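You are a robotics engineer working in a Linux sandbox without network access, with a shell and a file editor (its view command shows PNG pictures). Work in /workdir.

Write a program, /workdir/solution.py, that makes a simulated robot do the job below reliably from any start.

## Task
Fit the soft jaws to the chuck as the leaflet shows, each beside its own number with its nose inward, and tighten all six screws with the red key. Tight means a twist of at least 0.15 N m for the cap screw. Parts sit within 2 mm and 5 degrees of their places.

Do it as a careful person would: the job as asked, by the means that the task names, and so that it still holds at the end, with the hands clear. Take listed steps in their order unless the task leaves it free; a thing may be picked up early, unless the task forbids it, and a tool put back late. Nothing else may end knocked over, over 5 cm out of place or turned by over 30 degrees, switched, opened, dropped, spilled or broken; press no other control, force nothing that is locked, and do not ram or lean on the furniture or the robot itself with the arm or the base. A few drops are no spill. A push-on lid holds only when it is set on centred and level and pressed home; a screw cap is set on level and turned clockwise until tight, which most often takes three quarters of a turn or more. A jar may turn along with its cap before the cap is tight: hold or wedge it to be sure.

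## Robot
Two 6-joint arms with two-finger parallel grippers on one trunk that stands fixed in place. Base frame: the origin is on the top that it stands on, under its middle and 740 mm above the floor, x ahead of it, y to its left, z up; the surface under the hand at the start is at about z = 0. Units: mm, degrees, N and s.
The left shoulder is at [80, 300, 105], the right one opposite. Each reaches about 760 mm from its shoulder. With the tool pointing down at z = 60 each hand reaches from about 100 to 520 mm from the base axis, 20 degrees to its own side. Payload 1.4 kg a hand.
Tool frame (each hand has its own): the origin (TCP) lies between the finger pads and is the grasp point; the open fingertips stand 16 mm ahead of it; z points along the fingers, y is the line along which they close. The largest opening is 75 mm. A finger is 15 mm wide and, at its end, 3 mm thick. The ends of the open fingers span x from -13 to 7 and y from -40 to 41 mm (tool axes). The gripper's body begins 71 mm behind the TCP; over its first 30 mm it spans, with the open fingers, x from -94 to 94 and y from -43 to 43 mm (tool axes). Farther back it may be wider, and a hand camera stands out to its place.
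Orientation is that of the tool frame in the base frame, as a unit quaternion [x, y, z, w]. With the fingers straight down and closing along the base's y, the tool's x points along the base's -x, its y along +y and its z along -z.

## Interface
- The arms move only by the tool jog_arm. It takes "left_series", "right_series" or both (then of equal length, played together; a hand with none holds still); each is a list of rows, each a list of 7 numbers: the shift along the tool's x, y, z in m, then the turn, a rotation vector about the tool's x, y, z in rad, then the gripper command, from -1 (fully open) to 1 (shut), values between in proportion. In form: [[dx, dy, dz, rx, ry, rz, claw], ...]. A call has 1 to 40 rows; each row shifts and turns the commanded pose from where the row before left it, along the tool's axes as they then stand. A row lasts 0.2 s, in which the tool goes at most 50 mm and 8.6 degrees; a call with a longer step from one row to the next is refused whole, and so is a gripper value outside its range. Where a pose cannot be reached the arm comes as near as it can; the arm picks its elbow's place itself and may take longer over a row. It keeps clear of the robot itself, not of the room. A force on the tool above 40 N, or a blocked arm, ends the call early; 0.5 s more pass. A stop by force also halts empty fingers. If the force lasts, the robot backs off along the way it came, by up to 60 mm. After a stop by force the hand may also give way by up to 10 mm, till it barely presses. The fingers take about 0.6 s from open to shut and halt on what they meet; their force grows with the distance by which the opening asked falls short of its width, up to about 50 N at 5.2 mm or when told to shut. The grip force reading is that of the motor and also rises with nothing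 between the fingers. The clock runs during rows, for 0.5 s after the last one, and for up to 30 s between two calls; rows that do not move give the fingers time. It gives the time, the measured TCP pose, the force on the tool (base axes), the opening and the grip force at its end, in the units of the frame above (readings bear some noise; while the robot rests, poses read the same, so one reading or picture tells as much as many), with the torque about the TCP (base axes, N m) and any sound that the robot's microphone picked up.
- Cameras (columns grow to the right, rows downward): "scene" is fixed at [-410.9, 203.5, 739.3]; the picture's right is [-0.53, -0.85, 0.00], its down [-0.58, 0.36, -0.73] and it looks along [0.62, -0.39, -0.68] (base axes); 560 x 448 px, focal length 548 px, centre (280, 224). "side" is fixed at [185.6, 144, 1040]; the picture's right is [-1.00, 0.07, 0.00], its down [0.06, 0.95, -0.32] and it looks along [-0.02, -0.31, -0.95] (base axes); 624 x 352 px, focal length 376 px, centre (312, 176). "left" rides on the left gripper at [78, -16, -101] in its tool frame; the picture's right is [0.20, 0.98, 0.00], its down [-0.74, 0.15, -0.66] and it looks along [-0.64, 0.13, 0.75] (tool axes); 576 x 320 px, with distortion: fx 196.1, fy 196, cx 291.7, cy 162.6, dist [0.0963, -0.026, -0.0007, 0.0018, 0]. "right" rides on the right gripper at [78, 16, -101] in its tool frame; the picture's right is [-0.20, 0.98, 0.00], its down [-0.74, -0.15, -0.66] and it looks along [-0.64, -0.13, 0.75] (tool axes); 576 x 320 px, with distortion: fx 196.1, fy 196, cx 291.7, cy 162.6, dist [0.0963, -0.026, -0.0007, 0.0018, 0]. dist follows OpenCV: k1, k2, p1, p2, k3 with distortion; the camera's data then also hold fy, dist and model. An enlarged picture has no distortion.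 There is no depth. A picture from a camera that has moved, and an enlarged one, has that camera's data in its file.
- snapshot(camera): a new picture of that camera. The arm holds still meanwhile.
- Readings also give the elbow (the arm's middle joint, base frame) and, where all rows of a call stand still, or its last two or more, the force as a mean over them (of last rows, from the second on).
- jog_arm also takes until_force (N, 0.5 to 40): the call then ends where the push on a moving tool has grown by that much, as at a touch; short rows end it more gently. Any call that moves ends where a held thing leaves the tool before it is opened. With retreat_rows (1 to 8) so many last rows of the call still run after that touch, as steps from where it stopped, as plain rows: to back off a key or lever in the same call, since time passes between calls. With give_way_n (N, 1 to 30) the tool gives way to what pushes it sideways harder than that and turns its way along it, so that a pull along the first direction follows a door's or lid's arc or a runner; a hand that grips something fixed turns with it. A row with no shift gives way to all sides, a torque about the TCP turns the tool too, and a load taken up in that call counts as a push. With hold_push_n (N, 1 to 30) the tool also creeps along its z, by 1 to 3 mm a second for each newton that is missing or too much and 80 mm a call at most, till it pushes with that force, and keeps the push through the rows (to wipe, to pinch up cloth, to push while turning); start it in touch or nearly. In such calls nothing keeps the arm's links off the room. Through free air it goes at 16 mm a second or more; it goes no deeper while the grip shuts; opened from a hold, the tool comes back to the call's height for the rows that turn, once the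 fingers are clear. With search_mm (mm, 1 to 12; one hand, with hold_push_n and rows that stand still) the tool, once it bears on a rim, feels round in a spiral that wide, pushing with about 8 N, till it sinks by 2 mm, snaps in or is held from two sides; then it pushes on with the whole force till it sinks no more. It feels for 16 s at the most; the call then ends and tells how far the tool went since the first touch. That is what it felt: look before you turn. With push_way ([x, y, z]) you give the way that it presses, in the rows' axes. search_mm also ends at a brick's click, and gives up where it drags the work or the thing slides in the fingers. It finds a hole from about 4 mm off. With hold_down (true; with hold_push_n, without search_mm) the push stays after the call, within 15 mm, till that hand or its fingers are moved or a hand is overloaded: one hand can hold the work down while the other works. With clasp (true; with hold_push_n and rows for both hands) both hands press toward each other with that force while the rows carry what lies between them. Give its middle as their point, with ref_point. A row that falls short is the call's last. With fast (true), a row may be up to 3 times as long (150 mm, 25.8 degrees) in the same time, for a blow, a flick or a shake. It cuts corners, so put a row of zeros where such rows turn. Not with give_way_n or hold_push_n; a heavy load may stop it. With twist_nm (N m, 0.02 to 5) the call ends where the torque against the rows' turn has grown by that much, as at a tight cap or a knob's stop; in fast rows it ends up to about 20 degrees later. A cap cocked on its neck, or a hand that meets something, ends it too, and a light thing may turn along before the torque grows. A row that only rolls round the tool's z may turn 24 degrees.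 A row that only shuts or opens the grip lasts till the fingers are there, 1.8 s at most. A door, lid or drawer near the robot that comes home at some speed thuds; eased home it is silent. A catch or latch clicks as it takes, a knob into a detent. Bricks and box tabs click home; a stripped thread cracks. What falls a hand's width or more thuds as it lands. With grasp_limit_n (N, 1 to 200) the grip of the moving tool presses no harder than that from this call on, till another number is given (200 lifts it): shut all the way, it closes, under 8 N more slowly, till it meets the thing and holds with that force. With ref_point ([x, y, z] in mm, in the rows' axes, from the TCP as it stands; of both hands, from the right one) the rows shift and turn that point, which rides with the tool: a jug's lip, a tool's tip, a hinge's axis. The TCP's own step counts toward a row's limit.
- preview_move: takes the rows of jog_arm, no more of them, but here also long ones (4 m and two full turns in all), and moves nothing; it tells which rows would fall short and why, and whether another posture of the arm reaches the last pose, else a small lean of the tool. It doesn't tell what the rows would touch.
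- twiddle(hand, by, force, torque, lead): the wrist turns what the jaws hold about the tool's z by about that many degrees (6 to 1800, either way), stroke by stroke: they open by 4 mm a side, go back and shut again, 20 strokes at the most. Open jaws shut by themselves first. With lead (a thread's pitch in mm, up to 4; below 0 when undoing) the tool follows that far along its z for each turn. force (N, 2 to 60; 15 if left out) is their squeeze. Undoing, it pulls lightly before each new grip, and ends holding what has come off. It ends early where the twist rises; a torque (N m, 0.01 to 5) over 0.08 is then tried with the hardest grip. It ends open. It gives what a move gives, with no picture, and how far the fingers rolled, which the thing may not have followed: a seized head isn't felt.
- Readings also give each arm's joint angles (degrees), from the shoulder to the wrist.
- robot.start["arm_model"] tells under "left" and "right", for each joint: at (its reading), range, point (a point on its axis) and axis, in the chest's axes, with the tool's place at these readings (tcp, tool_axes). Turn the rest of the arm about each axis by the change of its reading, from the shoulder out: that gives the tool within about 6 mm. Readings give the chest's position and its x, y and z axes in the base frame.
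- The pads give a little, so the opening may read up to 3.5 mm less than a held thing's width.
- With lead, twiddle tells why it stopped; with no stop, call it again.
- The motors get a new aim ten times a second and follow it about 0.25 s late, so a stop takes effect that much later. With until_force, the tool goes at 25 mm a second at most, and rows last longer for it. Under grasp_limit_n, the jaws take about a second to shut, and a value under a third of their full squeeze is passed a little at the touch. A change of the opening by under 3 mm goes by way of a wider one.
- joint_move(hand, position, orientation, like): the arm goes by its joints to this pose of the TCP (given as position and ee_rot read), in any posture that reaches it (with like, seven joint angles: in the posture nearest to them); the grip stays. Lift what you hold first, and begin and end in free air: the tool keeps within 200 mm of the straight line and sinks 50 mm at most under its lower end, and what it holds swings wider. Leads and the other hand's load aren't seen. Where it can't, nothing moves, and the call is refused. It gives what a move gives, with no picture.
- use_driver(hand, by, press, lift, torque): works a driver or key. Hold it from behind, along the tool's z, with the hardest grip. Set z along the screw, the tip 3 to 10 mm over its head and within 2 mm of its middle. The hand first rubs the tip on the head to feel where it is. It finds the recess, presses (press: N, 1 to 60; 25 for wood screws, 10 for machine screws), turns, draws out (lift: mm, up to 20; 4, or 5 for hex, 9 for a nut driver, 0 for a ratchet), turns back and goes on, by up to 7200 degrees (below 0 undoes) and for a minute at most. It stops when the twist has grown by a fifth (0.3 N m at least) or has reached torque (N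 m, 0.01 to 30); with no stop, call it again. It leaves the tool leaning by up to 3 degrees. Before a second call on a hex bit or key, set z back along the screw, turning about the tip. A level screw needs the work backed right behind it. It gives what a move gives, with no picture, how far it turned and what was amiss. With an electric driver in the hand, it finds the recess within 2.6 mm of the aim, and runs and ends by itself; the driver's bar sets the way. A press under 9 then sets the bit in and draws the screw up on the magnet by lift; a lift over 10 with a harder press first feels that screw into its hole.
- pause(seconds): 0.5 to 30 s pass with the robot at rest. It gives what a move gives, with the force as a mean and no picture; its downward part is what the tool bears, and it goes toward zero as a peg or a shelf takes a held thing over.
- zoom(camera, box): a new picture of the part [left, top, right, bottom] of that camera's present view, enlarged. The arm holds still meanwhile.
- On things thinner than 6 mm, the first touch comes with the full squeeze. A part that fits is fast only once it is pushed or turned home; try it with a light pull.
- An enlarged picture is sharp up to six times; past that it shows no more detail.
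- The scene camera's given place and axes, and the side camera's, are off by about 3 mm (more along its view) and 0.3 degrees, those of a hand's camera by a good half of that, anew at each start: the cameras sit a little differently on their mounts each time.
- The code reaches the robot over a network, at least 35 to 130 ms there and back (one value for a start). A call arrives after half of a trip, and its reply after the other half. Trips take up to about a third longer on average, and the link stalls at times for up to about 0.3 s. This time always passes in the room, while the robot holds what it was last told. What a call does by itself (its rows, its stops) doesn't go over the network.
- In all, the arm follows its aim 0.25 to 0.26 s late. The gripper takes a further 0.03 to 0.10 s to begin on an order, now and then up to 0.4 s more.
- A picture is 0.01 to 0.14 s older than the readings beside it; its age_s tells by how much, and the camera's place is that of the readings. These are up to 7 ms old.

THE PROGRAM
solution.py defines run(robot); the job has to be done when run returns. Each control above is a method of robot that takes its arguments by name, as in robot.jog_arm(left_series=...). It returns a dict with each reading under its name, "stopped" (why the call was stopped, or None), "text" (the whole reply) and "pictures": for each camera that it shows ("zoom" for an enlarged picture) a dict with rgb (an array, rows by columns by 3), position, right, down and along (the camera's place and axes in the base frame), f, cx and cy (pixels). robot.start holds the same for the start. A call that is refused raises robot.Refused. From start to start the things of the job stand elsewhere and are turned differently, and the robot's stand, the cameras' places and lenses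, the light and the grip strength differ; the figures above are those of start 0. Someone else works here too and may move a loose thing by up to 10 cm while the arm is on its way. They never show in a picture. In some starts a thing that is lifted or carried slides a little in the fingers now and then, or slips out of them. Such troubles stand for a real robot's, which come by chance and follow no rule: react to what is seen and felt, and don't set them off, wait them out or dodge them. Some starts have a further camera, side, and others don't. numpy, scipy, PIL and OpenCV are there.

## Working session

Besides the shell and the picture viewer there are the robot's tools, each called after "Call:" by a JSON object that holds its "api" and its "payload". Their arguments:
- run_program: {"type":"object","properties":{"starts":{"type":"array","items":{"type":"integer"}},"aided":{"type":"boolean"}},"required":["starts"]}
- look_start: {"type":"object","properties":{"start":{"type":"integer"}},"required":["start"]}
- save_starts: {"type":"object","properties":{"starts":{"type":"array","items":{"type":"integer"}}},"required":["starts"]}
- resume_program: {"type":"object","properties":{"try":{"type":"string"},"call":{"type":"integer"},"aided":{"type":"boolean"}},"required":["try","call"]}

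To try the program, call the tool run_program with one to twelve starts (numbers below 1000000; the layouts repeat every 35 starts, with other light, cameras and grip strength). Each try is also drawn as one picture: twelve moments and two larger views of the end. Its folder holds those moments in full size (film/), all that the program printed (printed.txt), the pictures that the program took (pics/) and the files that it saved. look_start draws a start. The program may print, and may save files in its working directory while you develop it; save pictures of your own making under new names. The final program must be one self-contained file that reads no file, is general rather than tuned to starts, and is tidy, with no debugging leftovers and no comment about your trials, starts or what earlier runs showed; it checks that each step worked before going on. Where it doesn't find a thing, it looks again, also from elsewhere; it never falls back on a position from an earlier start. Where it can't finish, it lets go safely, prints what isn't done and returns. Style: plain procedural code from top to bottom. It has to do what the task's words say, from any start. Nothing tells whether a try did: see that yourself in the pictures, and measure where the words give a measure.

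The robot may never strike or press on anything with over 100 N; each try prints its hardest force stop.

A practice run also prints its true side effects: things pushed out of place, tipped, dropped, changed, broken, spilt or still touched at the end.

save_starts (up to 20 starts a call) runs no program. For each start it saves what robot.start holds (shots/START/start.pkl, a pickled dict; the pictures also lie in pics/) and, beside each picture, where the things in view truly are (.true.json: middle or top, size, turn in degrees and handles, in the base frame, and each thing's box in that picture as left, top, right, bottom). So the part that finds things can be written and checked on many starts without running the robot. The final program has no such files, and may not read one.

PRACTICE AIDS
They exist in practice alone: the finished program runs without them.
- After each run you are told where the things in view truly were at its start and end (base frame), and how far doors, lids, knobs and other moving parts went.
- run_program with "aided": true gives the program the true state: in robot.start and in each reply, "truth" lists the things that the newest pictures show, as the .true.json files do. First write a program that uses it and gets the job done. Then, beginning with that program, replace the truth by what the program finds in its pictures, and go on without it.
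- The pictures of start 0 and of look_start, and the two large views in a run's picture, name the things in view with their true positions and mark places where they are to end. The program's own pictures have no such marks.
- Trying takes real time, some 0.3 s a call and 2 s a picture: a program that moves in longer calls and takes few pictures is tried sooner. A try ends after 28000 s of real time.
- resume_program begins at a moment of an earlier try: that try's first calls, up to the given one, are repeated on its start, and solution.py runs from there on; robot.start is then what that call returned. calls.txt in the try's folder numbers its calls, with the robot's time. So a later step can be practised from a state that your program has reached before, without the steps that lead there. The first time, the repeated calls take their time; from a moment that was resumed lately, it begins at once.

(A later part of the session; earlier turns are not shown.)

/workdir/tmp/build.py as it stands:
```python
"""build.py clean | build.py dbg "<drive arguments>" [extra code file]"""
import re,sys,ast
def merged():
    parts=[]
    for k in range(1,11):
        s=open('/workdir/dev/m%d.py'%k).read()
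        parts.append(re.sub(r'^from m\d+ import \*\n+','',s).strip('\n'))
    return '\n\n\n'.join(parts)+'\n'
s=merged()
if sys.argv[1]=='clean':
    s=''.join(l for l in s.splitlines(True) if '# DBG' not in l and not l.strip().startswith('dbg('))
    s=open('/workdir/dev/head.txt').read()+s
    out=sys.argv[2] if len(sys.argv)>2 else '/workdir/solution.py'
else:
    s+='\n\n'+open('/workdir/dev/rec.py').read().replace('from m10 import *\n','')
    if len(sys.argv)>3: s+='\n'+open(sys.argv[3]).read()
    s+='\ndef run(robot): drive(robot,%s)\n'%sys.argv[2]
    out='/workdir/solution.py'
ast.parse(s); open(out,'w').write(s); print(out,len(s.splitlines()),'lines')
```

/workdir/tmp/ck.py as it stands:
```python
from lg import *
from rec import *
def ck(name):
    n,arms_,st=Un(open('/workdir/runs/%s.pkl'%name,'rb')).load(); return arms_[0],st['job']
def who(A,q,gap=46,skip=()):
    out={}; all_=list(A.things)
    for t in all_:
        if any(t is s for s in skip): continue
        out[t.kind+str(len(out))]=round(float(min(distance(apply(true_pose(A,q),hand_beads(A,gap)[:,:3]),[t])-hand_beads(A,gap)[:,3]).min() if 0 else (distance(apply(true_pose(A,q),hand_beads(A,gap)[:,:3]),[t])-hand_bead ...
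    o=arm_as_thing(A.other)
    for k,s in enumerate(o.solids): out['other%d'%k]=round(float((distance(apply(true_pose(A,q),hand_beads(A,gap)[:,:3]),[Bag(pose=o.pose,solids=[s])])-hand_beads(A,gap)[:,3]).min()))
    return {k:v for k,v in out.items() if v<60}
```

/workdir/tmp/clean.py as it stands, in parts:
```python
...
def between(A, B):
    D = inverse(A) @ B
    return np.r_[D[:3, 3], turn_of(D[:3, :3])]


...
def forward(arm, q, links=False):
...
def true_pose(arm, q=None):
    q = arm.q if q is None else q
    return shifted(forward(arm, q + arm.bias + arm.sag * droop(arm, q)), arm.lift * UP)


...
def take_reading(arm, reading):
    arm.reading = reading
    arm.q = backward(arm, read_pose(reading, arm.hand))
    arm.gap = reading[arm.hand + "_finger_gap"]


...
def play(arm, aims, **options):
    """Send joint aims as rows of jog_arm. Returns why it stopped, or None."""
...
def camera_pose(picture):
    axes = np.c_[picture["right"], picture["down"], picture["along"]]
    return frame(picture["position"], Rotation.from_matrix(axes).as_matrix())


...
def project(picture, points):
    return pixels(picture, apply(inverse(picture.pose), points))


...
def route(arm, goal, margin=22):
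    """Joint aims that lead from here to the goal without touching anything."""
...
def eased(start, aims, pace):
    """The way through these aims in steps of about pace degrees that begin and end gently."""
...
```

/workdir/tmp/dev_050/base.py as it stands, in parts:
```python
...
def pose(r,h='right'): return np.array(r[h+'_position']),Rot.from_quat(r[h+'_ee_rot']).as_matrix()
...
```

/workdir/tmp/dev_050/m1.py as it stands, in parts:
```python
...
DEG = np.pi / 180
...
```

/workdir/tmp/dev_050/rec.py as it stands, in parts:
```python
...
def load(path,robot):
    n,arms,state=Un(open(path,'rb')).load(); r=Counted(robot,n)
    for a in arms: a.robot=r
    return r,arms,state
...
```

View /workdir/runs/053_start70/film.png

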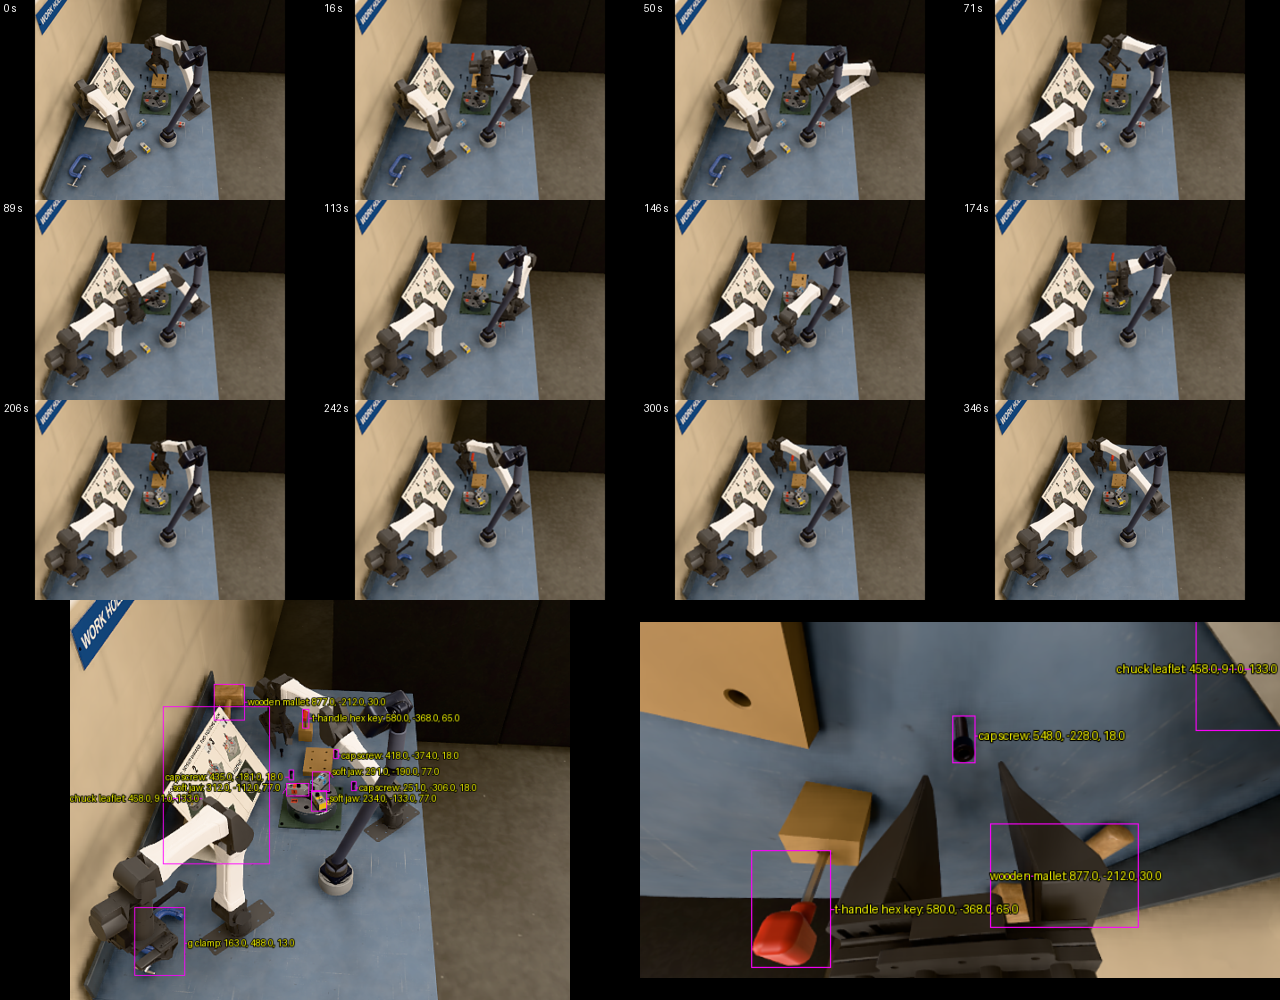

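```bash
cd /workdir/runs; grep -h -A1 "^SHORT" 0[2-5]*/dbg.txt | grep -v "^--" | paste - - | sed 's/.*(row [0-9]*: //; s/(1 is at the shoulder)//' | grep "joint" | awk '{k=$2; if (c[k]++<4) print}' | cut -c1-170; python - <<'E'
import re,numpy as np
s=open('053_start70/trace.txt').read()
for blk in re.split(r'^#',s,flags=re.M)[1:]:
    n=int(blk.split()[0])
    if 134<=n<=175 and 'zoom' not in blk[:20]:
        g=lambda k:(re.search(r'^right_%s: (.*)'%k,blk,re.M) or [0,''])[1]
        print(n,re.search(r'time: (.*)',blk)[1],blk.split('\n')[0][-4:],g('position'),g('joint angles'),g('ft_force'),g('moment'),re.findall(r'joint \d at|short by [^)]*',blk))
E
```

```text
joint 4 at its end ; short by 9.0 mm and 3.0 degrees)']	STOP out of reach 43.7 [  9.55  51.92  32.17  77.59  -8.4  -49.98]
joint 4 at its end ; short by 10.0 mm and 3.0 degrees)']	STOP out of reach 43.7 [  9.53  50.78  34.12  78.16  -8.48 -49.87]
joint 4 at its end ; short by 6.0 mm and 2.0 degrees)']	STOP out of reach 43.7 [  9.61  50.04  35.37  77.88  -8.39 -49.92]
joint 4 at its end ; short by 4.0 mm and 0.0 degrees)']	STOP out of reach 43.7 [  9.59  50.05  35.38  78.6   -8.35 -49.89]
joint 3, 4 at its end ; short by 7.0 mm and 1.0 degrees)']	STOP out of reach 43.7 [ 7.76 59.5  27.4  75.83  3.46 16.98]
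joint 3, 4 at its end ; short by 5.0 mm and 0.0 degrees)']	STOP out of reach 43.7 [ 7.76 59.47 27.48 75.78  3.46 16.98]
joint 3, 4 at its end ; short by 8.0 mm and 1.0 degrees)']	STOP out of reach 43.7 [ 7.77 60.01 26.85 76.24  3.5  17.  ]
joint 3, 4 at its end ; short by 8.0 mm and 1.0 degrees)']	STOP out of reach 43.7 [ 7.78 59.92 27.02 76.15  3.5  17.  ]
134 170.2 : 2} [219.7, -106.8, 96.2] [60.5, -12.8, 0.0, 123.1, 64.5, 90.6, -106.9] [0.3, -0.5, -1.0] [-0.01, -0.01, -0.01] []
135 171.8 : 5} [218.1, -107.9, 127.9] [60.7, -13.1, 0.0, 116.0, 72.3, 90.6, -106.8] [1.0, -0.1, -0.8] [0.02, 0.03, 0.02] []
138 173.9 : 2} [217.9, -107.6, 130.6] [60.7, -13.3, 0.0, 115.6, 72.6, 90.6, -106.8] [-0.1, -0.9, -0.2] [0.01, -0.02, 0.0] []
139 178.6  19} [589.2, -221.3, 124.8] [9.4, 52.8, 0.0, 28.8, 74.9, 81.5, -50.0] [-4.1, -0.7, -2.4] [0.08, -0.39, -0.01] []
140 179.6 : 3} [569.4, -223.4, 112.8] [9.6, 51.8, 0.0, 32.3, 77.4, 81.6, -49.9] [2.7, -0.1, -1.1] [0.05, -0.34, -0.02] ['joint 4 at', 'short by 9.0 mm and 3.0 degrees']
141 180.5 : 3} [561.5, -224.6, 112.4] [9.6, 50.7, 0.0, 34.4, 78.0, 81.6, -49.9] [0.7, -0.8, -0.5] [0.07, -0.35, 0.01] ['joint 4 at', 'short by 10.0 mm and 3.0 degrees']
142 181.5 : 3} [559.1, -224.6, 112.8] [9.6, 50.1, 0.0, 35.2, 78.0, 81.6, -49.9] [-4.1, -0.3, -2.7] [0.08, -0.4, -0.01] ['joint 4 at', 'short by 6.0 mm and 2.0 degrees']
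143 182.3 : 2} [556.1, -225.4, 112.1] [9.6, 50.0, 0.0, 35.5, 78.5, 81.6, -49.9] [1.2, 0.4, -0.6] [0.07, -0.34, 0.01] ['joint 4 at', 'short by 4.0 mm and 0.0 degrees']
144 183.7 : 2} [556.0, -225.4, 111.9] [9.6, 50.0, 0.0, 35.5, 78.6, 81.6, -49.9] [2.5, 0.4, -0.9] [0.03, -0.3, -0.03] []
145 185.7  14} [539.8, -227.1, 112.5] [9.3, 49.5, 0.0, 35.9, 78.5, 88.8, -11.7] [-6.4, 0.7, -2.3] [0.05, -0.39, 0.0] ['joint 4 at', 'short by 2.0 mm and 3.0 degrees']
146 187.1  12} [528.5, -226.7, 117.9] [9.4, 47.7, 0.0, 37.9, 79.5, 90.2, -4.1] [0.7, 0.3, -0.1] [0.04, -0.28, 0.03] ['joint 4 at', 'short by 6.0 mm and 3.0 degrees']
147 188.2  17} [516.4, -247.7, 124.5] [6.8, 44.9, 0.0, 41.1, 80.6, 91.5, 3.1] [0.6, -0.2, 0.2] [0.05, -0.31, 0.01] ['joint 4 at', 'short by 8.0 mm and 3.0 degrees']
148 190.0 : 6} [544.1, -226.7, 110.0] [8.2, 49.7, 0.0, 36.1, 78.9, 96.9, 33.1] [2.5, 0.0, -0.3] [0.05, -0.22, 0.04] []
149 190.8 : 2} [545.9, -226.1, 112.9] [8.2, 49.5, 0.0, 35.9, 78.6, 96.9, 33.1] [-2.7, -0.2, -2.4] [0.06, -0.34, 0.05] ['joint 4 at', 'short by 8.0 mm and 0.0 degrees']
150 192.3 : 2} [545.9, -226.0, 113.0] [8.2, 49.5, 0.0, 35.9, 78.6, 96.9, 33.1] [-2.1, -0.4, -1.8] [0.05, -0.33, 0.01] []
151 195.3  12} [376.9, -324.6, 136.1] [-4.8, 15.3, 0.0, 83.9, 78.5, 99.2, 41.4] [3.4, 0.1, 0.5] [0.02, -0.01, 0.03] []
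152 196.6 : 4} [410.3, -322.4, 116.8] [-5.0, 13.6, 0.0, 90.3, 64.6, 97.3, 41.9] [0.0, 0.5, -0.3] [-0.01, 0.01, 0.03] []
154 199.3  10} [412.8, -324.0, 103.5] [-3.2, 13.4, 0.0, 93.8, 57.7, 90.1, -5.3] [-0.9, 0.5, -0.7] [-0.01, 0.01, -0.04] []
156 200.6 : 2} [412.6, -323.5, 103.2] [-3.1, 13.4, 0.0, 93.8, 57.7, 90.1, -5.4] [1.0, 0.0, -0.5] [-0.03, -0.01, -0.02] []
157 202.0 : 4} [412.3, -321.6, 71.3] [-2.7, 14.4, 0.0, 99.8, 51.0, 90.2, -5.6] [0.1, 0.2, 0.9] [0.02, 0.04, 0.03] []
158 203.9 : 7} [413.4, -323.0, 72.5] [-2.9, 14.8, 0.0, 99.1, 51.5, 90.2, -5.5] [-0.3, 0.5, 0.3] [0.0, -0.02, -0.01] []
159 205.9 : 7} [411.7, -321.4, 72.3] [-2.7, 14.7, 0.0, 99.2, 51.8, 90.3, -5.4] [-1.6, -0.1, 0.0] [0.01, 0.01, -0.04] []
160 207.7 : 6} [411.4, -321.9, 56.4] [-2.8, 15.0, 0.0, 102.5, 47.8, 90.3, -5.4] [0.1, 0.3, -0.1] [0.01, 0.01, 0.0] []
161 208.8 : 2} [411.2, -321.5, 55.7] [-2.7, 15.2, 0.0, 102.4, 47.9, 90.3, -5.3] [-0.7, -0.9, -0.7] [0.03, 0.01, 0.03] []
162 210.6 : 6} [412.3, -321.6, 99.2] [-2.7, 14.5, 0.0, 93.3, 58.3, 90.3, -5.3] [-0.5, -0.8, -0.5] [0.03, 0.0, 0.01] []
164 214.8  17} [231.1, -117.4, 158.4] [44.1, -8.3, 0.0, 103.8, 74.2, 98.1, 54.7] [-0.8, -0.9, 0.1] [0.03, 0.0, -0.02] []
167 216.1 : 3} [227.9, -116.8, 143.6] [44.9, -9.3, 0.0, 108.0, 70.9, 98.5, 55.3] [0.7, 0.6, 1.2] [-0.01, 0.04, 0.06] []
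168 218.1 : 7} [227.3, -116.8, 142.5] [44.8, -9.2, 0.0, 108.1, 70.8, 98.4, 55.2] [-0.3, 0.0, -0.4] [-0.04, -0.01, -0.01] []
169 220.1 : 7} [228.2, -118.0, 143.8] [44.6, -9.3, 0.0, 107.9, 70.9, 98.4, 54.7] [-0.1, -0.1, -0.2] [0.0, -0.01, 0.04] []
170 222.0 : 7} [229.5, -116.9, 143.9] [44.6, -9.1, 0.0, 107.7, 70.8, 98.4, 55.0] [0.2, -0.2, 0.7] [0.02, -0.04, -0.01] []
171 223.0 : 2} [229.9, -117.1, 136.5] [44.5, -9.2, 0.0, 109.5, 69.1, 98.4, 54.9] [0.6, 0.5, -0.1] [-0.03, -0.01, -0.03] []
172 225.0 : 7} [229.1, -116.7, 137.9] [44.7, -9.4, 0.0, 109.4, 69.3, 98.4, 55.2] [0.2, -0.2, -0.2] [-0.03, -0.01, 0.01] []
173 226.5 : 5} [228.4, -118.0, 126.3] [44.7, -8.7, 0.0, 111.4, 67.8, 98.6, 55.3] [0.6, 0.5, 0.4] [0.02, 0.01, 0.02] []
174 227.9 : 4} [228.6, -118.4, 120.5] [44.5, -9.1, 0.0, 113.0, 66.3, 98.5, 55.3] [0.4, 0.9, -0.5] [0.05, -0.02, 0.0] []
175 228.7 : 1} [228.7, -118.7, 121.2] [44.5, -9.7, 0.0, 113.4, 65.7, 98.4, 55.0] [0.0, 0.5, 0.3] [-0.04, 0.04, 0.0] []
```

```bash
cd /workdir/tmp; cat > x.py <<'E'
def prep(arm,job):
    raw=arm.robot.r
    def st(tag):
        r=arm.reading; print(tag,'aim',arm.aim/DEG,'q',arm.q/DEG,r['right_ft_force'],r['right_moment'])
    def margin():
        out=[]
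        for d in (1,2,3,4,6,8,10,12,15,20,25,30):
            q=arm.aim.copy(); q[3]+=d*DEG
            t=raw.preview_move(right_series=[[*(between(forward(arm,arm.aim),forward(arm,q))*[.001,.001,.001,1,1,1]).tolist(),arm.claw]])['text']
            if 'every row' not in t: print('   limit at +',d,t[:170]); return
    st('start'); margin()
    goal=np.array([9.61,53.09,29.5,84.3,-8.2,-49.9])*DEG
    mid=np.array([9.61,30,70,70,-8.2,-49.9])*DEG
    play(arm,eased(arm.aim,route(arm,mid),12)); st('mid'); margin()
    for k in range(1,6):
        play(arm,eased(arm.aim,[mid+(goal-mid)*k/5],12)); st('step%d'%k); margin()
    take_reading(arm,raw.pause(seconds=3)); st('paused')
    for c in ('scene','right'): raw.snapshot(camera=c)
    play(arm,eased(arm.aim,[mid],12)); st('mid'); margin()
E
python build.py dbg "resume='053_start70/s3',steps=0,prep=prep" x.py
```

```text
/workdir/solution.py 2214 lines
```

Call:
{"api": "resume_program", "payload": {"try": "053_start70", "call": 137}}

```text
start 70: the program ran to its end; ended at 194 s after 80 calls; force stops 0; side effects: none; picture: runs/054_start70/film.png
truly, at the start (base frame, mm): soft jaw middle [39.0, -126.0, 15.0], turned -144.0 degrees; soft jaw middle [42.0, 139.0, 15.0], turned -179.0 degrees; soft jaw middle [192.0, 49.0, 15.0], turned -83.0 degrees; cap screw middle [251.0, -306.0, 18.0], turned 11.0 degrees; cap screw middle [414.0, -322.0, 24.0], turned 45.0 degrees; cap screw middle [418.0, -374.0, 18.0], turned 105.0 degrees; cap screw middle [435.0, -181.0, 18.0], turned -167.0 degrees; cap screw middle [497.0, -248.0, 18.0], turned 69.0 degrees; cap screw middle [548.0, -228.0, 18.0], turned 71.0 degrees; t-handle hex key middle [580.0, -368.0, 65.0], turned -45.0 degrees; chuck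 leaflet middle [458.0, 91.0, 133.0], turned -54.0 degrees; g clamp middle [163.0, 488.0, 13.0], turned -60.0 degrees
truly, at the end (base frame, mm): soft jaw middle [312.0, -112.0, 77.0], turned 45.0 degrees; soft jaw middle [234.0, -133.0, 77.0], turned 165.0 degrees; soft jaw middle [291.0, -190.0, 77.0], turned -75.0 degrees; cap screw middle [251.0, -306.0, 18.0], turned 11.0 degrees; cap screw middle [418.0, -374.0, 18.0], turned 105.0 degrees; cap screw middle [435.0, -181.0, 18.0], turned -167.0 degrees; cap screw middle [497.0, -248.0, 18.0], turned 69.0 degrees; cap screw middle [548.0, -228.0, 18.0], turned 71.0 degrees; t-handle hex key middle [580.0, -368.0, 65.0], turned -45.0 degrees; g clamp middle [163.0, 488.0, 13.0], turned -60.0 degrees; chuck leaflet middle [458.0, 91.0, 133.0], turned -54.0 degrees
last pose from here; 
mid aim [  9.61  30.    70.    70.    -8.2  -49.9 ] q [  9.83  28.96  70.32  69.44  -8.7  -50.24] [1.1, 0.8, 1.1] [0.0, 0.02, 0.01]
   limit at + 20 right hand would fall short: row 1 (row 1: joint 4 at its end (1 is at the shoulder); short by 9.0 mm and 2.0 degrees; no clear posture reaches the last pose from here; i
step1 aim [  9.61  34.62  61.9   72.86  -8.2  -49.9 ] q [  9.73  34.21  61.37  73.12  -8.68 -49.93] [1.6, -0.1, 0.7] [-0.02, 0.01, 0.03]
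   limit at + 20 right hand would fall short: row 1 (row 1: joint 4 at its end (1 is at the shoulder); short by 23.0 mm and 6.0 degrees; no clear posture reaches the last pose from here; 
step2 aim [  9.61  39.24  53.8   75.72  -8.2  -49.9 ] q [  9.63  38.12  54.32  75.37  -8.54 -49.98] [-1.6, 0.3, -1.2] [0.0, -0.07, 0.01]
   limit at + 15 right hand would fall short: row 1 (row 1: joint 4 at its end (1 is at the shoulder); short by 10.0 mm and 3.0 degrees; no clear posture reaches the last pose from here; 
step3 aim [  9.61  43.85  45.7   78.58  -8.2  -49.9 ] q [  9.79  43.2   45.67  78.4   -8.46 -49.84] [-3.5, -0.6, -1.0] [0.03, -0.05, 0.03]
   limit at + 12 right hand would fall short: row 1 (row 1: joint 4 at its end (1 is at the shoulder); short by 7.0 mm and 2.0 degrees; no clear posture reaches the last pose from here; i
step4 aim [  9.61  48.47  37.6   81.44  -8.2  -49.9 ] q [  9.68  48.17  37.6   78.66  -8.45 -49.97] [3.4, 0.0, 0.5] [0.02, -0.07, 0.0]
   limit at + 10 right hand would fall short: row 1 (row 1: joint 4 at its end (1 is at the shoulder); short by 9.0 mm and 3.0 degrees; no clear posture reaches the last pose from here; i
step5 aim [  9.61  53.09  29.5   84.3   -8.2  -49.9 ] q [  9.57  53.28  27.33  74.11  -8.59 -50.07] [-4.5, -0.6, -3.9] [0.05, -0.44, 0.03]
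   limit at + 8 right hand would fall short: row 1 (row 1: joint 4 at its end (1 is at the shoulder); short by 10.0 mm and 3.0 degrees; no clear posture reaches the last pose from here; 
paused aim [  9.61  53.09  29.5   84.3   -8.2  -49.9 ] q [  9.6   53.52  26.55  74.27  -8.56 -49.91] [-3.3, -0.1, -3.2] [0.03, -0.47, 0.0]
mid aim [  9.61  30.    70.    70.    -8.2  -49.9 ] q [  9.47  29.83  69.22  70.21  -8.5  -49.84] [2.0, 0.2, 0.5] [0.02, 0.01, -0.06]
   limit at + 20 right hand would fall short: row 1 (row 1: joint 4 at its end (1 is at the shoulder); short by 9.0 mm and 2.0 degrees; no clear posture reaches the last pose from here; i
Not done: 0 jaws aren't fitted, 6 screws aren't in and 6 aren't tight.
```

```bash
cd /workdir/runs/054_start70; ls pics | tail; python - <<'E'
import cv2,glob,numpy as np
a=cv2.imread(sorted(glob.glob('pics/*scene.png'))[-1]); b=cv2.imread(sorted(glob.glob('pics/*right.png'))[-1])
a=cv2.resize(a[40:300,130:480],None,fx=3,fy=3,interpolation=cv2.INTER_CUBIC); b=cv2.resize(b,(1050,583))
cv2.imwrite('/workdir/tmp/a.jpg',np.vstack([a,b]))
E
```

```text
160_zoom.json
160_zoom.png
230_scene.json
230_scene.png
231_right.json
231_right.png
```

View /workdir/tmp/a.jpg

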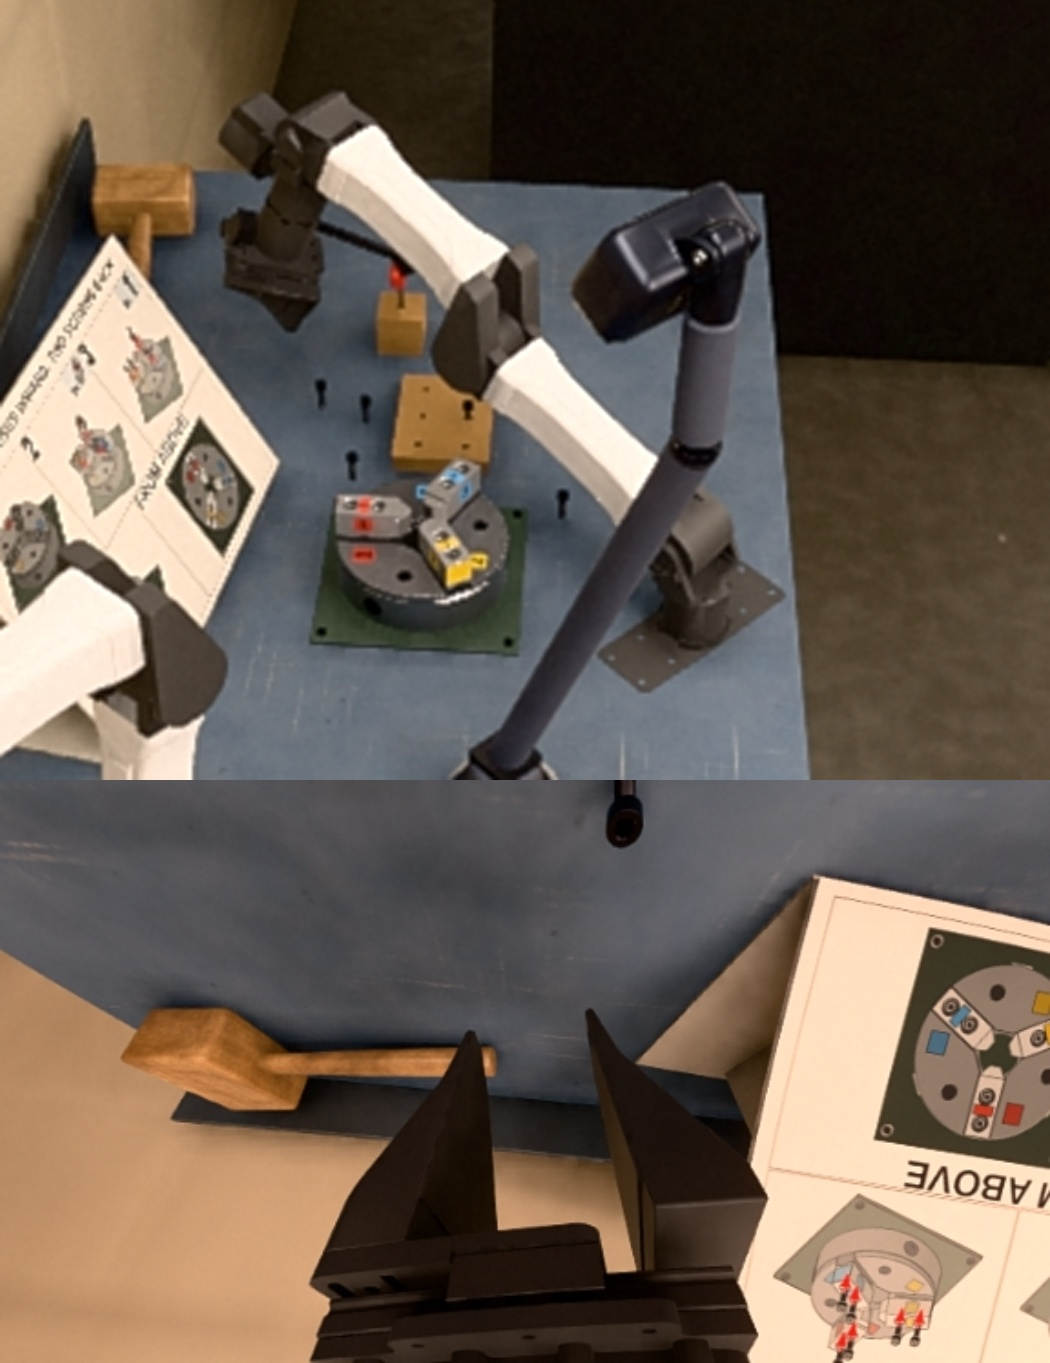

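```bash
cd /workdir/tmp; cat > f5.py <<'E'
from ck import *
import json
A,job=ck('053_start70/s3')
print('crook',A.crook/DEG,A.upper,A.fore,A.neck,A.tcp)
for aim,q in (([9.61,43.85,45.7,78.58,-8.2,-49.9],[9.79,43.2,45.67,78.4,-8.46,-49.84]),([9.61,48.47,37.6,81.44,-8.2,-49.9],[9.68,48.17,37.6,78.66,-8.45,-49.97]),([9.61,53.09,29.5,84.3,-8.2,-49.9],[9.6,53.52,26.55,74.27,-8.56,-49.91])):
    for v in (aim,q):
        T,sh,el,hi,wr,_=forward(A,np.array(v)*DEG,True); Tt=true_pose(A,np.array(v)*DEG); print(T[:3,3],'elbow',el,'hinge',hi,'cam',(Tt@A.mount)[:3,3])
print([(t.kind,t.pose[:3,3]) for t in A.things if t.kind in('key','block','leaflet')])
d=json.load(open('/workdir/runs/054_start70/pics/230_scene.json')); p=Bag(pose=camera_pose(d),f=d['f'],cx=d['cx'],cy=d['cy'])
print((project(p,np.array([Tt[:3,3],(Tt@A.mount)[:3,3],el,hi,[560,-361,110]]))-[130,40])*3)
E
python f5.py; cd ../runs; python - <<'E'
import re,glob,numpy as np
np.set_printoptions(precision=2,suppress=True,linewidth=200)
for r in sorted(glob.glob('053_*')+glob.glob('042_*')):
    try: s=open(r+'/trace.txt').read()
    except: continue
    q=np.array([eval(m) for m in re.findall(r'^right_joint angles: (.*)',s,re.M)]); m=np.array([eval(m) for m in re.findall(r'^right_moment: (.*)',s,re.M)])
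    for k in np.argsort(q[:,3])[:2]: print(r,q[k],m[k])
E
```

```text
crook 13.754387132608027 264.06993391902836 252.2128862687234 74.03197790608434 [ 43.97   0.03 166.29]
[ 524.78 -231.    113.38] elbow [ 260.09 -266.12  295.54] hinge [ 501.16 -225.3   357.42] cam [ 439.44 -303.79  189.62]
[ 525.12 -228.63  118.66] elbow [ 257.85 -265.86  297.6 ] hinge [ 498.05 -224.42  362.38] cam [ 438.83 -302.25  193.19]
[ 537.77 -228.8   113.01] elbow [ 274.63 -263.66  280.18] hinge [ 511.55 -223.54  356.8 ] cam [ 451.54 -301.74  188.1 ]
[ 549.19 -225.54  116.96] elbow [ 273.68 -263.55  281.21] hinge [ 510.15 -223.22  359.09] cam [ 459.   -299.77  186.42]
[ 548.62 -226.96  111.25] elbow [ 287.9  -261.41  263.69] hinge [ 519.8  -222.15  354.75] cam [ 461.5  -300.06  185.2 ]
[ 597.   -217.79  131.68] elbow [ 289.08 -261.25  262.1 ] hinge [ 516.81 -222.74  363.41] cam [ 494.97 -294.    181.83]
[('leaflet', array([438.52,  97.16,   0.  ])), ('key', array([ 547.14, -360.57,   10.  ])), ('block', array([ 406.67, -299.66,    0.  ]))]
[[294.74 300.08]
 [397.65 256.91]
 [511.71 299.57]
 [320.33 116.59]
 [408.25 260.48]]
042_start106 [  4.6  51.5   0.   41.5  51.5  70.6 -26. ] [-0.05 -0.02 -0.01]
042_start106 [  1.9  48.    0.   41.9  47.9 126.4  29.8] [ 0.   -0.02  0.  ]
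042_start132 [ -2.6  63.6   0.   23.9  30.1 130.9  16.6] [ 0.    0.02 -0.04]
042_start132 [ -9.7  61.    0.   26.3  61.5  68.2 -33.1] [-0.01 -0.04 -0.01]
042_start38 [-25.2  59.2   0.   20.5  80.5  88.1   2.4] [ 0.04  0.04 -0.04]
042_start38 [-24.1  60.1   0.   21.7  79.7  95.5  21.9] [ 0.03 -0.01 -0.01]
042_start70 [87.2 43.2  0.  53.3 80.7 81.8 83.6] [ 0.01 -0.02 -0.02]
042_start70 [87.3 42.8  0.  53.5 80.5 81.9 83.4] [0.01 0.   0.02]
042_start78 [-9.1 58.3  0.  22.7 66.8 89.9  1.7] [-0.02 -0.03  0.  ]
042_start78 [ -7.1  56.    0.   30.8  63.  101.7  21.1] [ 0.   -0.02  0.02]
042_start91 [-48.   30.3   0.   72.6  61.2  74.9 -46.7] [-0.04 -0.01 -0.03]
042_start91 [-47.1  29.1   0.   74.4  59.1  76.1 -45.8] [ 0.04  0.04 -0.06]
053_start38 [-24.9  55.6   0.   26.9  77.1  87.9   2.9] [-0.05 -0.01 -0.01]
053_start38 [-14.7  58.7   0.   27.9  54.1 101.3  18.4] [ 0.02  0.02 -0.07]
053_start48 [ 11.7  61.8   0.   26.3  77.9 139.   71.7] [ 0.01 -0.04  0.  ]
053_start48 [ 11.3  59.8   0.   29.7  75.9 138.5  71.5] [ 0.01  0.01 -0.04]
053_start50 [-13.4  61.6   0.   24.1  77.4  92.2   8.6] [ 0.01 -0.02  0.  ]
053_start50 [-14.1  55.9   0.   29.7  70.9  90.7   8.2] [-0.04  0.02  0.01]
053_start54 [ 62.2  39.6   0.   49.7  75.7  83.9 -19.3] [ 0.02  0.01 -0.02]
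053_start54 [ 66.1  39.8   0.   60.   72.2 102.7  56.2] [-0.02  0.01 -0.01]
053_start55 [ -7.6  56.7   0.   30.1  71.2 114.7  49. ] [-0.03 -0.02 -0.01]
053_start55 [ -8.   54.4   0.   33.7  69.6 113.4  48.6] [0.02 0.   0.07]
053_start57 [ 4.1 27.2  0.  62.  83.4 80.4  8. ] [-0.03  0.02  0.02]
053_start57 [ 59.2  40.4   0.   68.5  47.6 120.1  42. ] [ 0.04 -0.03 -0.02]
053_start64 [ -7.6  67.2   0.   15.1  36.8 125.5  19.6] [-0.01  0.04  0.  ]
053_start64 [ -7.5  66.4   0.   15.1  36.8 125.7  19.6] [ 0.02 -0.03 -0.01]
053_start68 [ 17.4  51.8   0.   37.2  75.3 103.9  45.6] [ 0.05 -0.05 -0.03]
053_start68 [ -2.8  43.7   0.   38.7  69.3 112.3  37.7] [ 0.03 -0.02  0.01]
053_start70 [ 7.8 72.9  0.  -0.3 89.9 93.5 17. ] [ 0.    0.05 -0.01]
053_start70 [ 7.8 72.9  0.   0.  89.8 93.5 17. ] [0.   0.02 0.01]
053_start81 [ 88.5  33.1   0.   71.9  71.8  86.3 -48.7] [ 0.03 -0.02  0.01]
053_start81 [ 88.1  32.    0.   72.6  70.9  86.8 -48.1] [-0.02 -0.01 -0.04]
053_start91 [ 45.1  22.8   0.   75.   69.5 101.6  50.1] [ 0.01 -0.02  0.02]
053_start91 [ 45.9  23.5   0.   84.8  59.4 102.5  50.8] [-0.01  0.03  0.02]
```

```bash
cd /workdir/tmp; cat > x.py <<'E'
def prep(arm,job):
    raw=arm.robot.r
    def st(tag):
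        r=arm.reading; print(tag,'aim',(arm.aim/DEG).round(),'err',((arm.q-arm.aim)/DEG).round(1),r['right_ft_force'],r['right_moment'])
    mid=np.array([9.61,20,70,70,-8.2,-49.9])*DEG
    play(arm,eased(arm.aim,route(arm,mid),12))
    for q in ([-40,53,29.5,84.3,-8,-50],[-40,53,29.5,84.3,0,0],[-40,53,29.5,70,0,0],[-40,40,29.5,84.3,0,0],[-20,40,29.5,84.3,0,0],[0,40,29.5,84.3,0,0],[9.6,40,29.5,84.3,0,0],[9.6,30,29.5,84.3,0,0],[9.6,46,29.5,84.3,0,0],[9.6,53,29.5,84.3,0,0],[9.6,53,29.5,70,0,0],[9.6,53,29.5,50,0,0]):
        q=np.array(q)*DEG
        if abs(q[0]-arm.aim[0])>25*DEG: play(arm,eased(arm.aim,[np.r_[q[0],mid[1:]]],12))
        play(arm,eased(arm.aim,[q],12)); st('')
    play(arm,eased(arm.aim,[mid],12))
E
python build.py dbg "resume='053_start70/s3',steps=0,prep=prep" x.py
```

```text
/workdir/solution.py 2206 lines
```

Call:
{"api": "resume_program", "payload": {"try": "053_start70", "call": 137}}

```text
start 70: the program ran to its end; ended at 204 s after 15 calls; force stops 0; side effects: none; picture: runs/055_start70/film.png
truly, at the start (base frame, mm): soft jaw middle [39.0, -126.0, 15.0], turned -144.0 degrees; soft jaw middle [42.0, 139.0, 15.0], turned -179.0 degrees; soft jaw middle [192.0, 49.0, 15.0], turned -83.0 degrees; cap screw middle [251.0, -306.0, 18.0], turned 11.0 degrees; cap screw middle [414.0, -322.0, 24.0], turned 45.0 degrees; cap screw middle [418.0, -374.0, 18.0], turned 105.0 degrees; cap screw middle [435.0, -181.0, 18.0], turned -167.0 degrees; cap screw middle [497.0, -248.0, 18.0], turned 69.0 degrees; cap screw middle [548.0, -228.0, 18.0], turned 71.0 degrees; t-handle hex key middle [580.0, -368.0, 65.0], turned -45.0 degrees; chuck leaflet middle [458.0, 91.0, 133.0], turned -54.0 degrees; g clamp middle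 [163.0, 488.0, 13.0], turned -60.0 degrees
truly, at the end (base frame, mm): soft jaw middle [312.0, -112.0, 77.0], turned 45.0 degrees; soft jaw middle [234.0, -133.0, 77.0], turned 165.0 degrees; soft jaw middle [291.0, -190.0, 77.0], turned -75.0 degrees; cap screw middle [251.0, -306.0, 18.0], turned 11.0 degrees; cap screw middle [418.0, -374.0, 18.0], turned 105.0 degrees; cap screw middle [435.0, -181.0, 18.0], turned -167.0 degrees; cap screw middle [548.0, -228.0, 18.0], turned 71.0 degrees; t-handle hex key middle [580.0, -368.0, 65.0], turned -45.0 degrees; g clamp middle [163.0, 488.0, 13.0], turned -60.0 degrees; chuck leaflet middle [458.0, 91.0, 133.0], turned -54.0 degrees; duct tape middle [-156.0, 820.0, 24.0], turned -45.0 degrees
 aim [-40.  53.  30.  84.  -8. -50.] err [ 0.  -0.6 -0.  -7.  -0.5  0.2] [-3.2, 2.3, -1.6] [-0.15, -0.19, 0.01]
 aim [-40.  53.  30.  84.  -0.  -0.] err [-0.  -0.1  0.6 -6.5 -1.  -0. ] [2.9, -1.6, -0.3] [-0.12, -0.17, 0.06]
 aim [-40.  53.  30.  70.  -0.  -0.] err [-0.  -0.2  0.7 -0.2 -0.8  0.3] [0.5, 0.6, -0.3] [-0.03, 0.01, 0.03]
 aim [-40.  40.  30.  84.  -0.  -0.] err [-0.1  0.4  0.1 -4.9 -0.8  0.2] [-2.4, 2.4, -1.9] [-0.17, -0.23, 0.01]
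 aim [-20.  40.  30.  84.  -0.  -0.] err [-0.6  1.4 -2.1 -6.2 -0.7  0.3] [1.9, -1.1, -0.1] [-0.08, -0.21, 0.01]
 aim [-0. 40. 30. 84. -0. -0.] err [-0.3 -0.4  0.3 -7.  -0.5  0.5] [-1.9, 0.1, -1.2] [0.04, -0.28, 0.02]
 aim [10. 40. 30. 84. -0. -0.] err [-0.4 -0.  -0.3 -6.4 -0.5  0.3] [1.6, 1.0, 0.4] [-0.01, -0.2, -0.01]
 aim [10. 30. 30. 84. -0. -0.] err [-0.2 -0.5  0.7 -4.2 -0.3  0.2] [1.5, 0.2, 1.1] [0.05, -0.1, -0.01]
 aim [10. 46. 30. 84. -0. -0.] err [-0.4 -0.9 -0.1 -7.4 -0.7  0. ] [-4.0, 0.2, -3.2] [0.04, -0.29, -0.05]
 aim [10. 53. 30. 84. -0. -0.] err [-0.2 -0.9  0.7 -9.4 -0.4  0. ] [-3.9, -1.5, -2.4] [0.09, -0.37, -0.03]
 aim [10. 53. 30. 70. -0. -0.] err [-0.3  0.6 -1.3  1.  -0.4  0.3] [-0.7, -0.9, -0.4] [0.0, -0.01, -0.02]
 aim [10. 53. 30. 50. -0. -0.] err [-0.2  0.5 -2.7  1.3 -0.5  0.3] [-5.7, -1.4, -3.2] [0.03, -0.02, -0.01]
Not done: 0 jaws aren't fitted, 6 screws aren't in and 6 aren't tight.
```

```bash
cd /workdir; ls; ls dev tmp | head -150; wc -l dev/m*.py dev/rec.py
```

```text
dev
pics
runs
shots
solution.py
start0
tmp
dev:
__pycache__
ba.py
base.py
dbg.py
head.txt
kin.py
m1.py
m10.py
m2.py
m3.py
m4.py
m5.py
m6.py
m7.py
m8.py
m9.py
rec.py
vis.py
x1.py

tmp:
a.jpg
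b.jpg
build.py
c1.py
c2.py
cal.py
cal2.py
cal3.py
cal5.pkl
cal5b.pkl
ck.py
clean.py
dev_029
dev_034
dev_035
dev_041
dev_042
dev_050
e1.py
e10.py
e11.py
e12.py
e13.py
e2.py
e3.py
e4.py
e5.py
e6.py
e7.py
e8.py
e9.py
ed.py
f1.py
f2.py
f3.py
f4.py
f5.py
fake.py
fr.py
grip.py
jm.py
k1.py
k10.py
k11.py
k12.py
k2.py
k3.py
k4.py
k5.py
k6.py
k7.py
k8.py
k9.py
kh.py
lg.py
mast.py
mont.py
mount.py
p1.py
p2.pkl
p2.py
p3.py
p4.py
p5.py
pr.py
pr2.py
pr3.py
rect.py
sb.pkl
scene_0.jpg
scene_1.jpg
scene_2.jpg
scene_3.jpg
sheet.py
side_0.jpg
side_1.jpg
side_2.jpg
side_3.jpg
sm.py
t1.py
t2.py
t3.py
t4.py
tab.py
tb.py
tl.py
tl2.py
tl3.py
tr.py
tri.py
v.py
wd.py
win.py
x.py
   279 dev/m1.py
   103 dev/m10.py
   246 dev/m2.py
   173 dev/m3.py
   230 dev/m4.py
   369 dev/m5.py
   110 dev/m6.py
   258 dev/m7.py
   155 dev/m8.py
   209 dev/m9.py
    59 dev/rec.py
  2191 total
```

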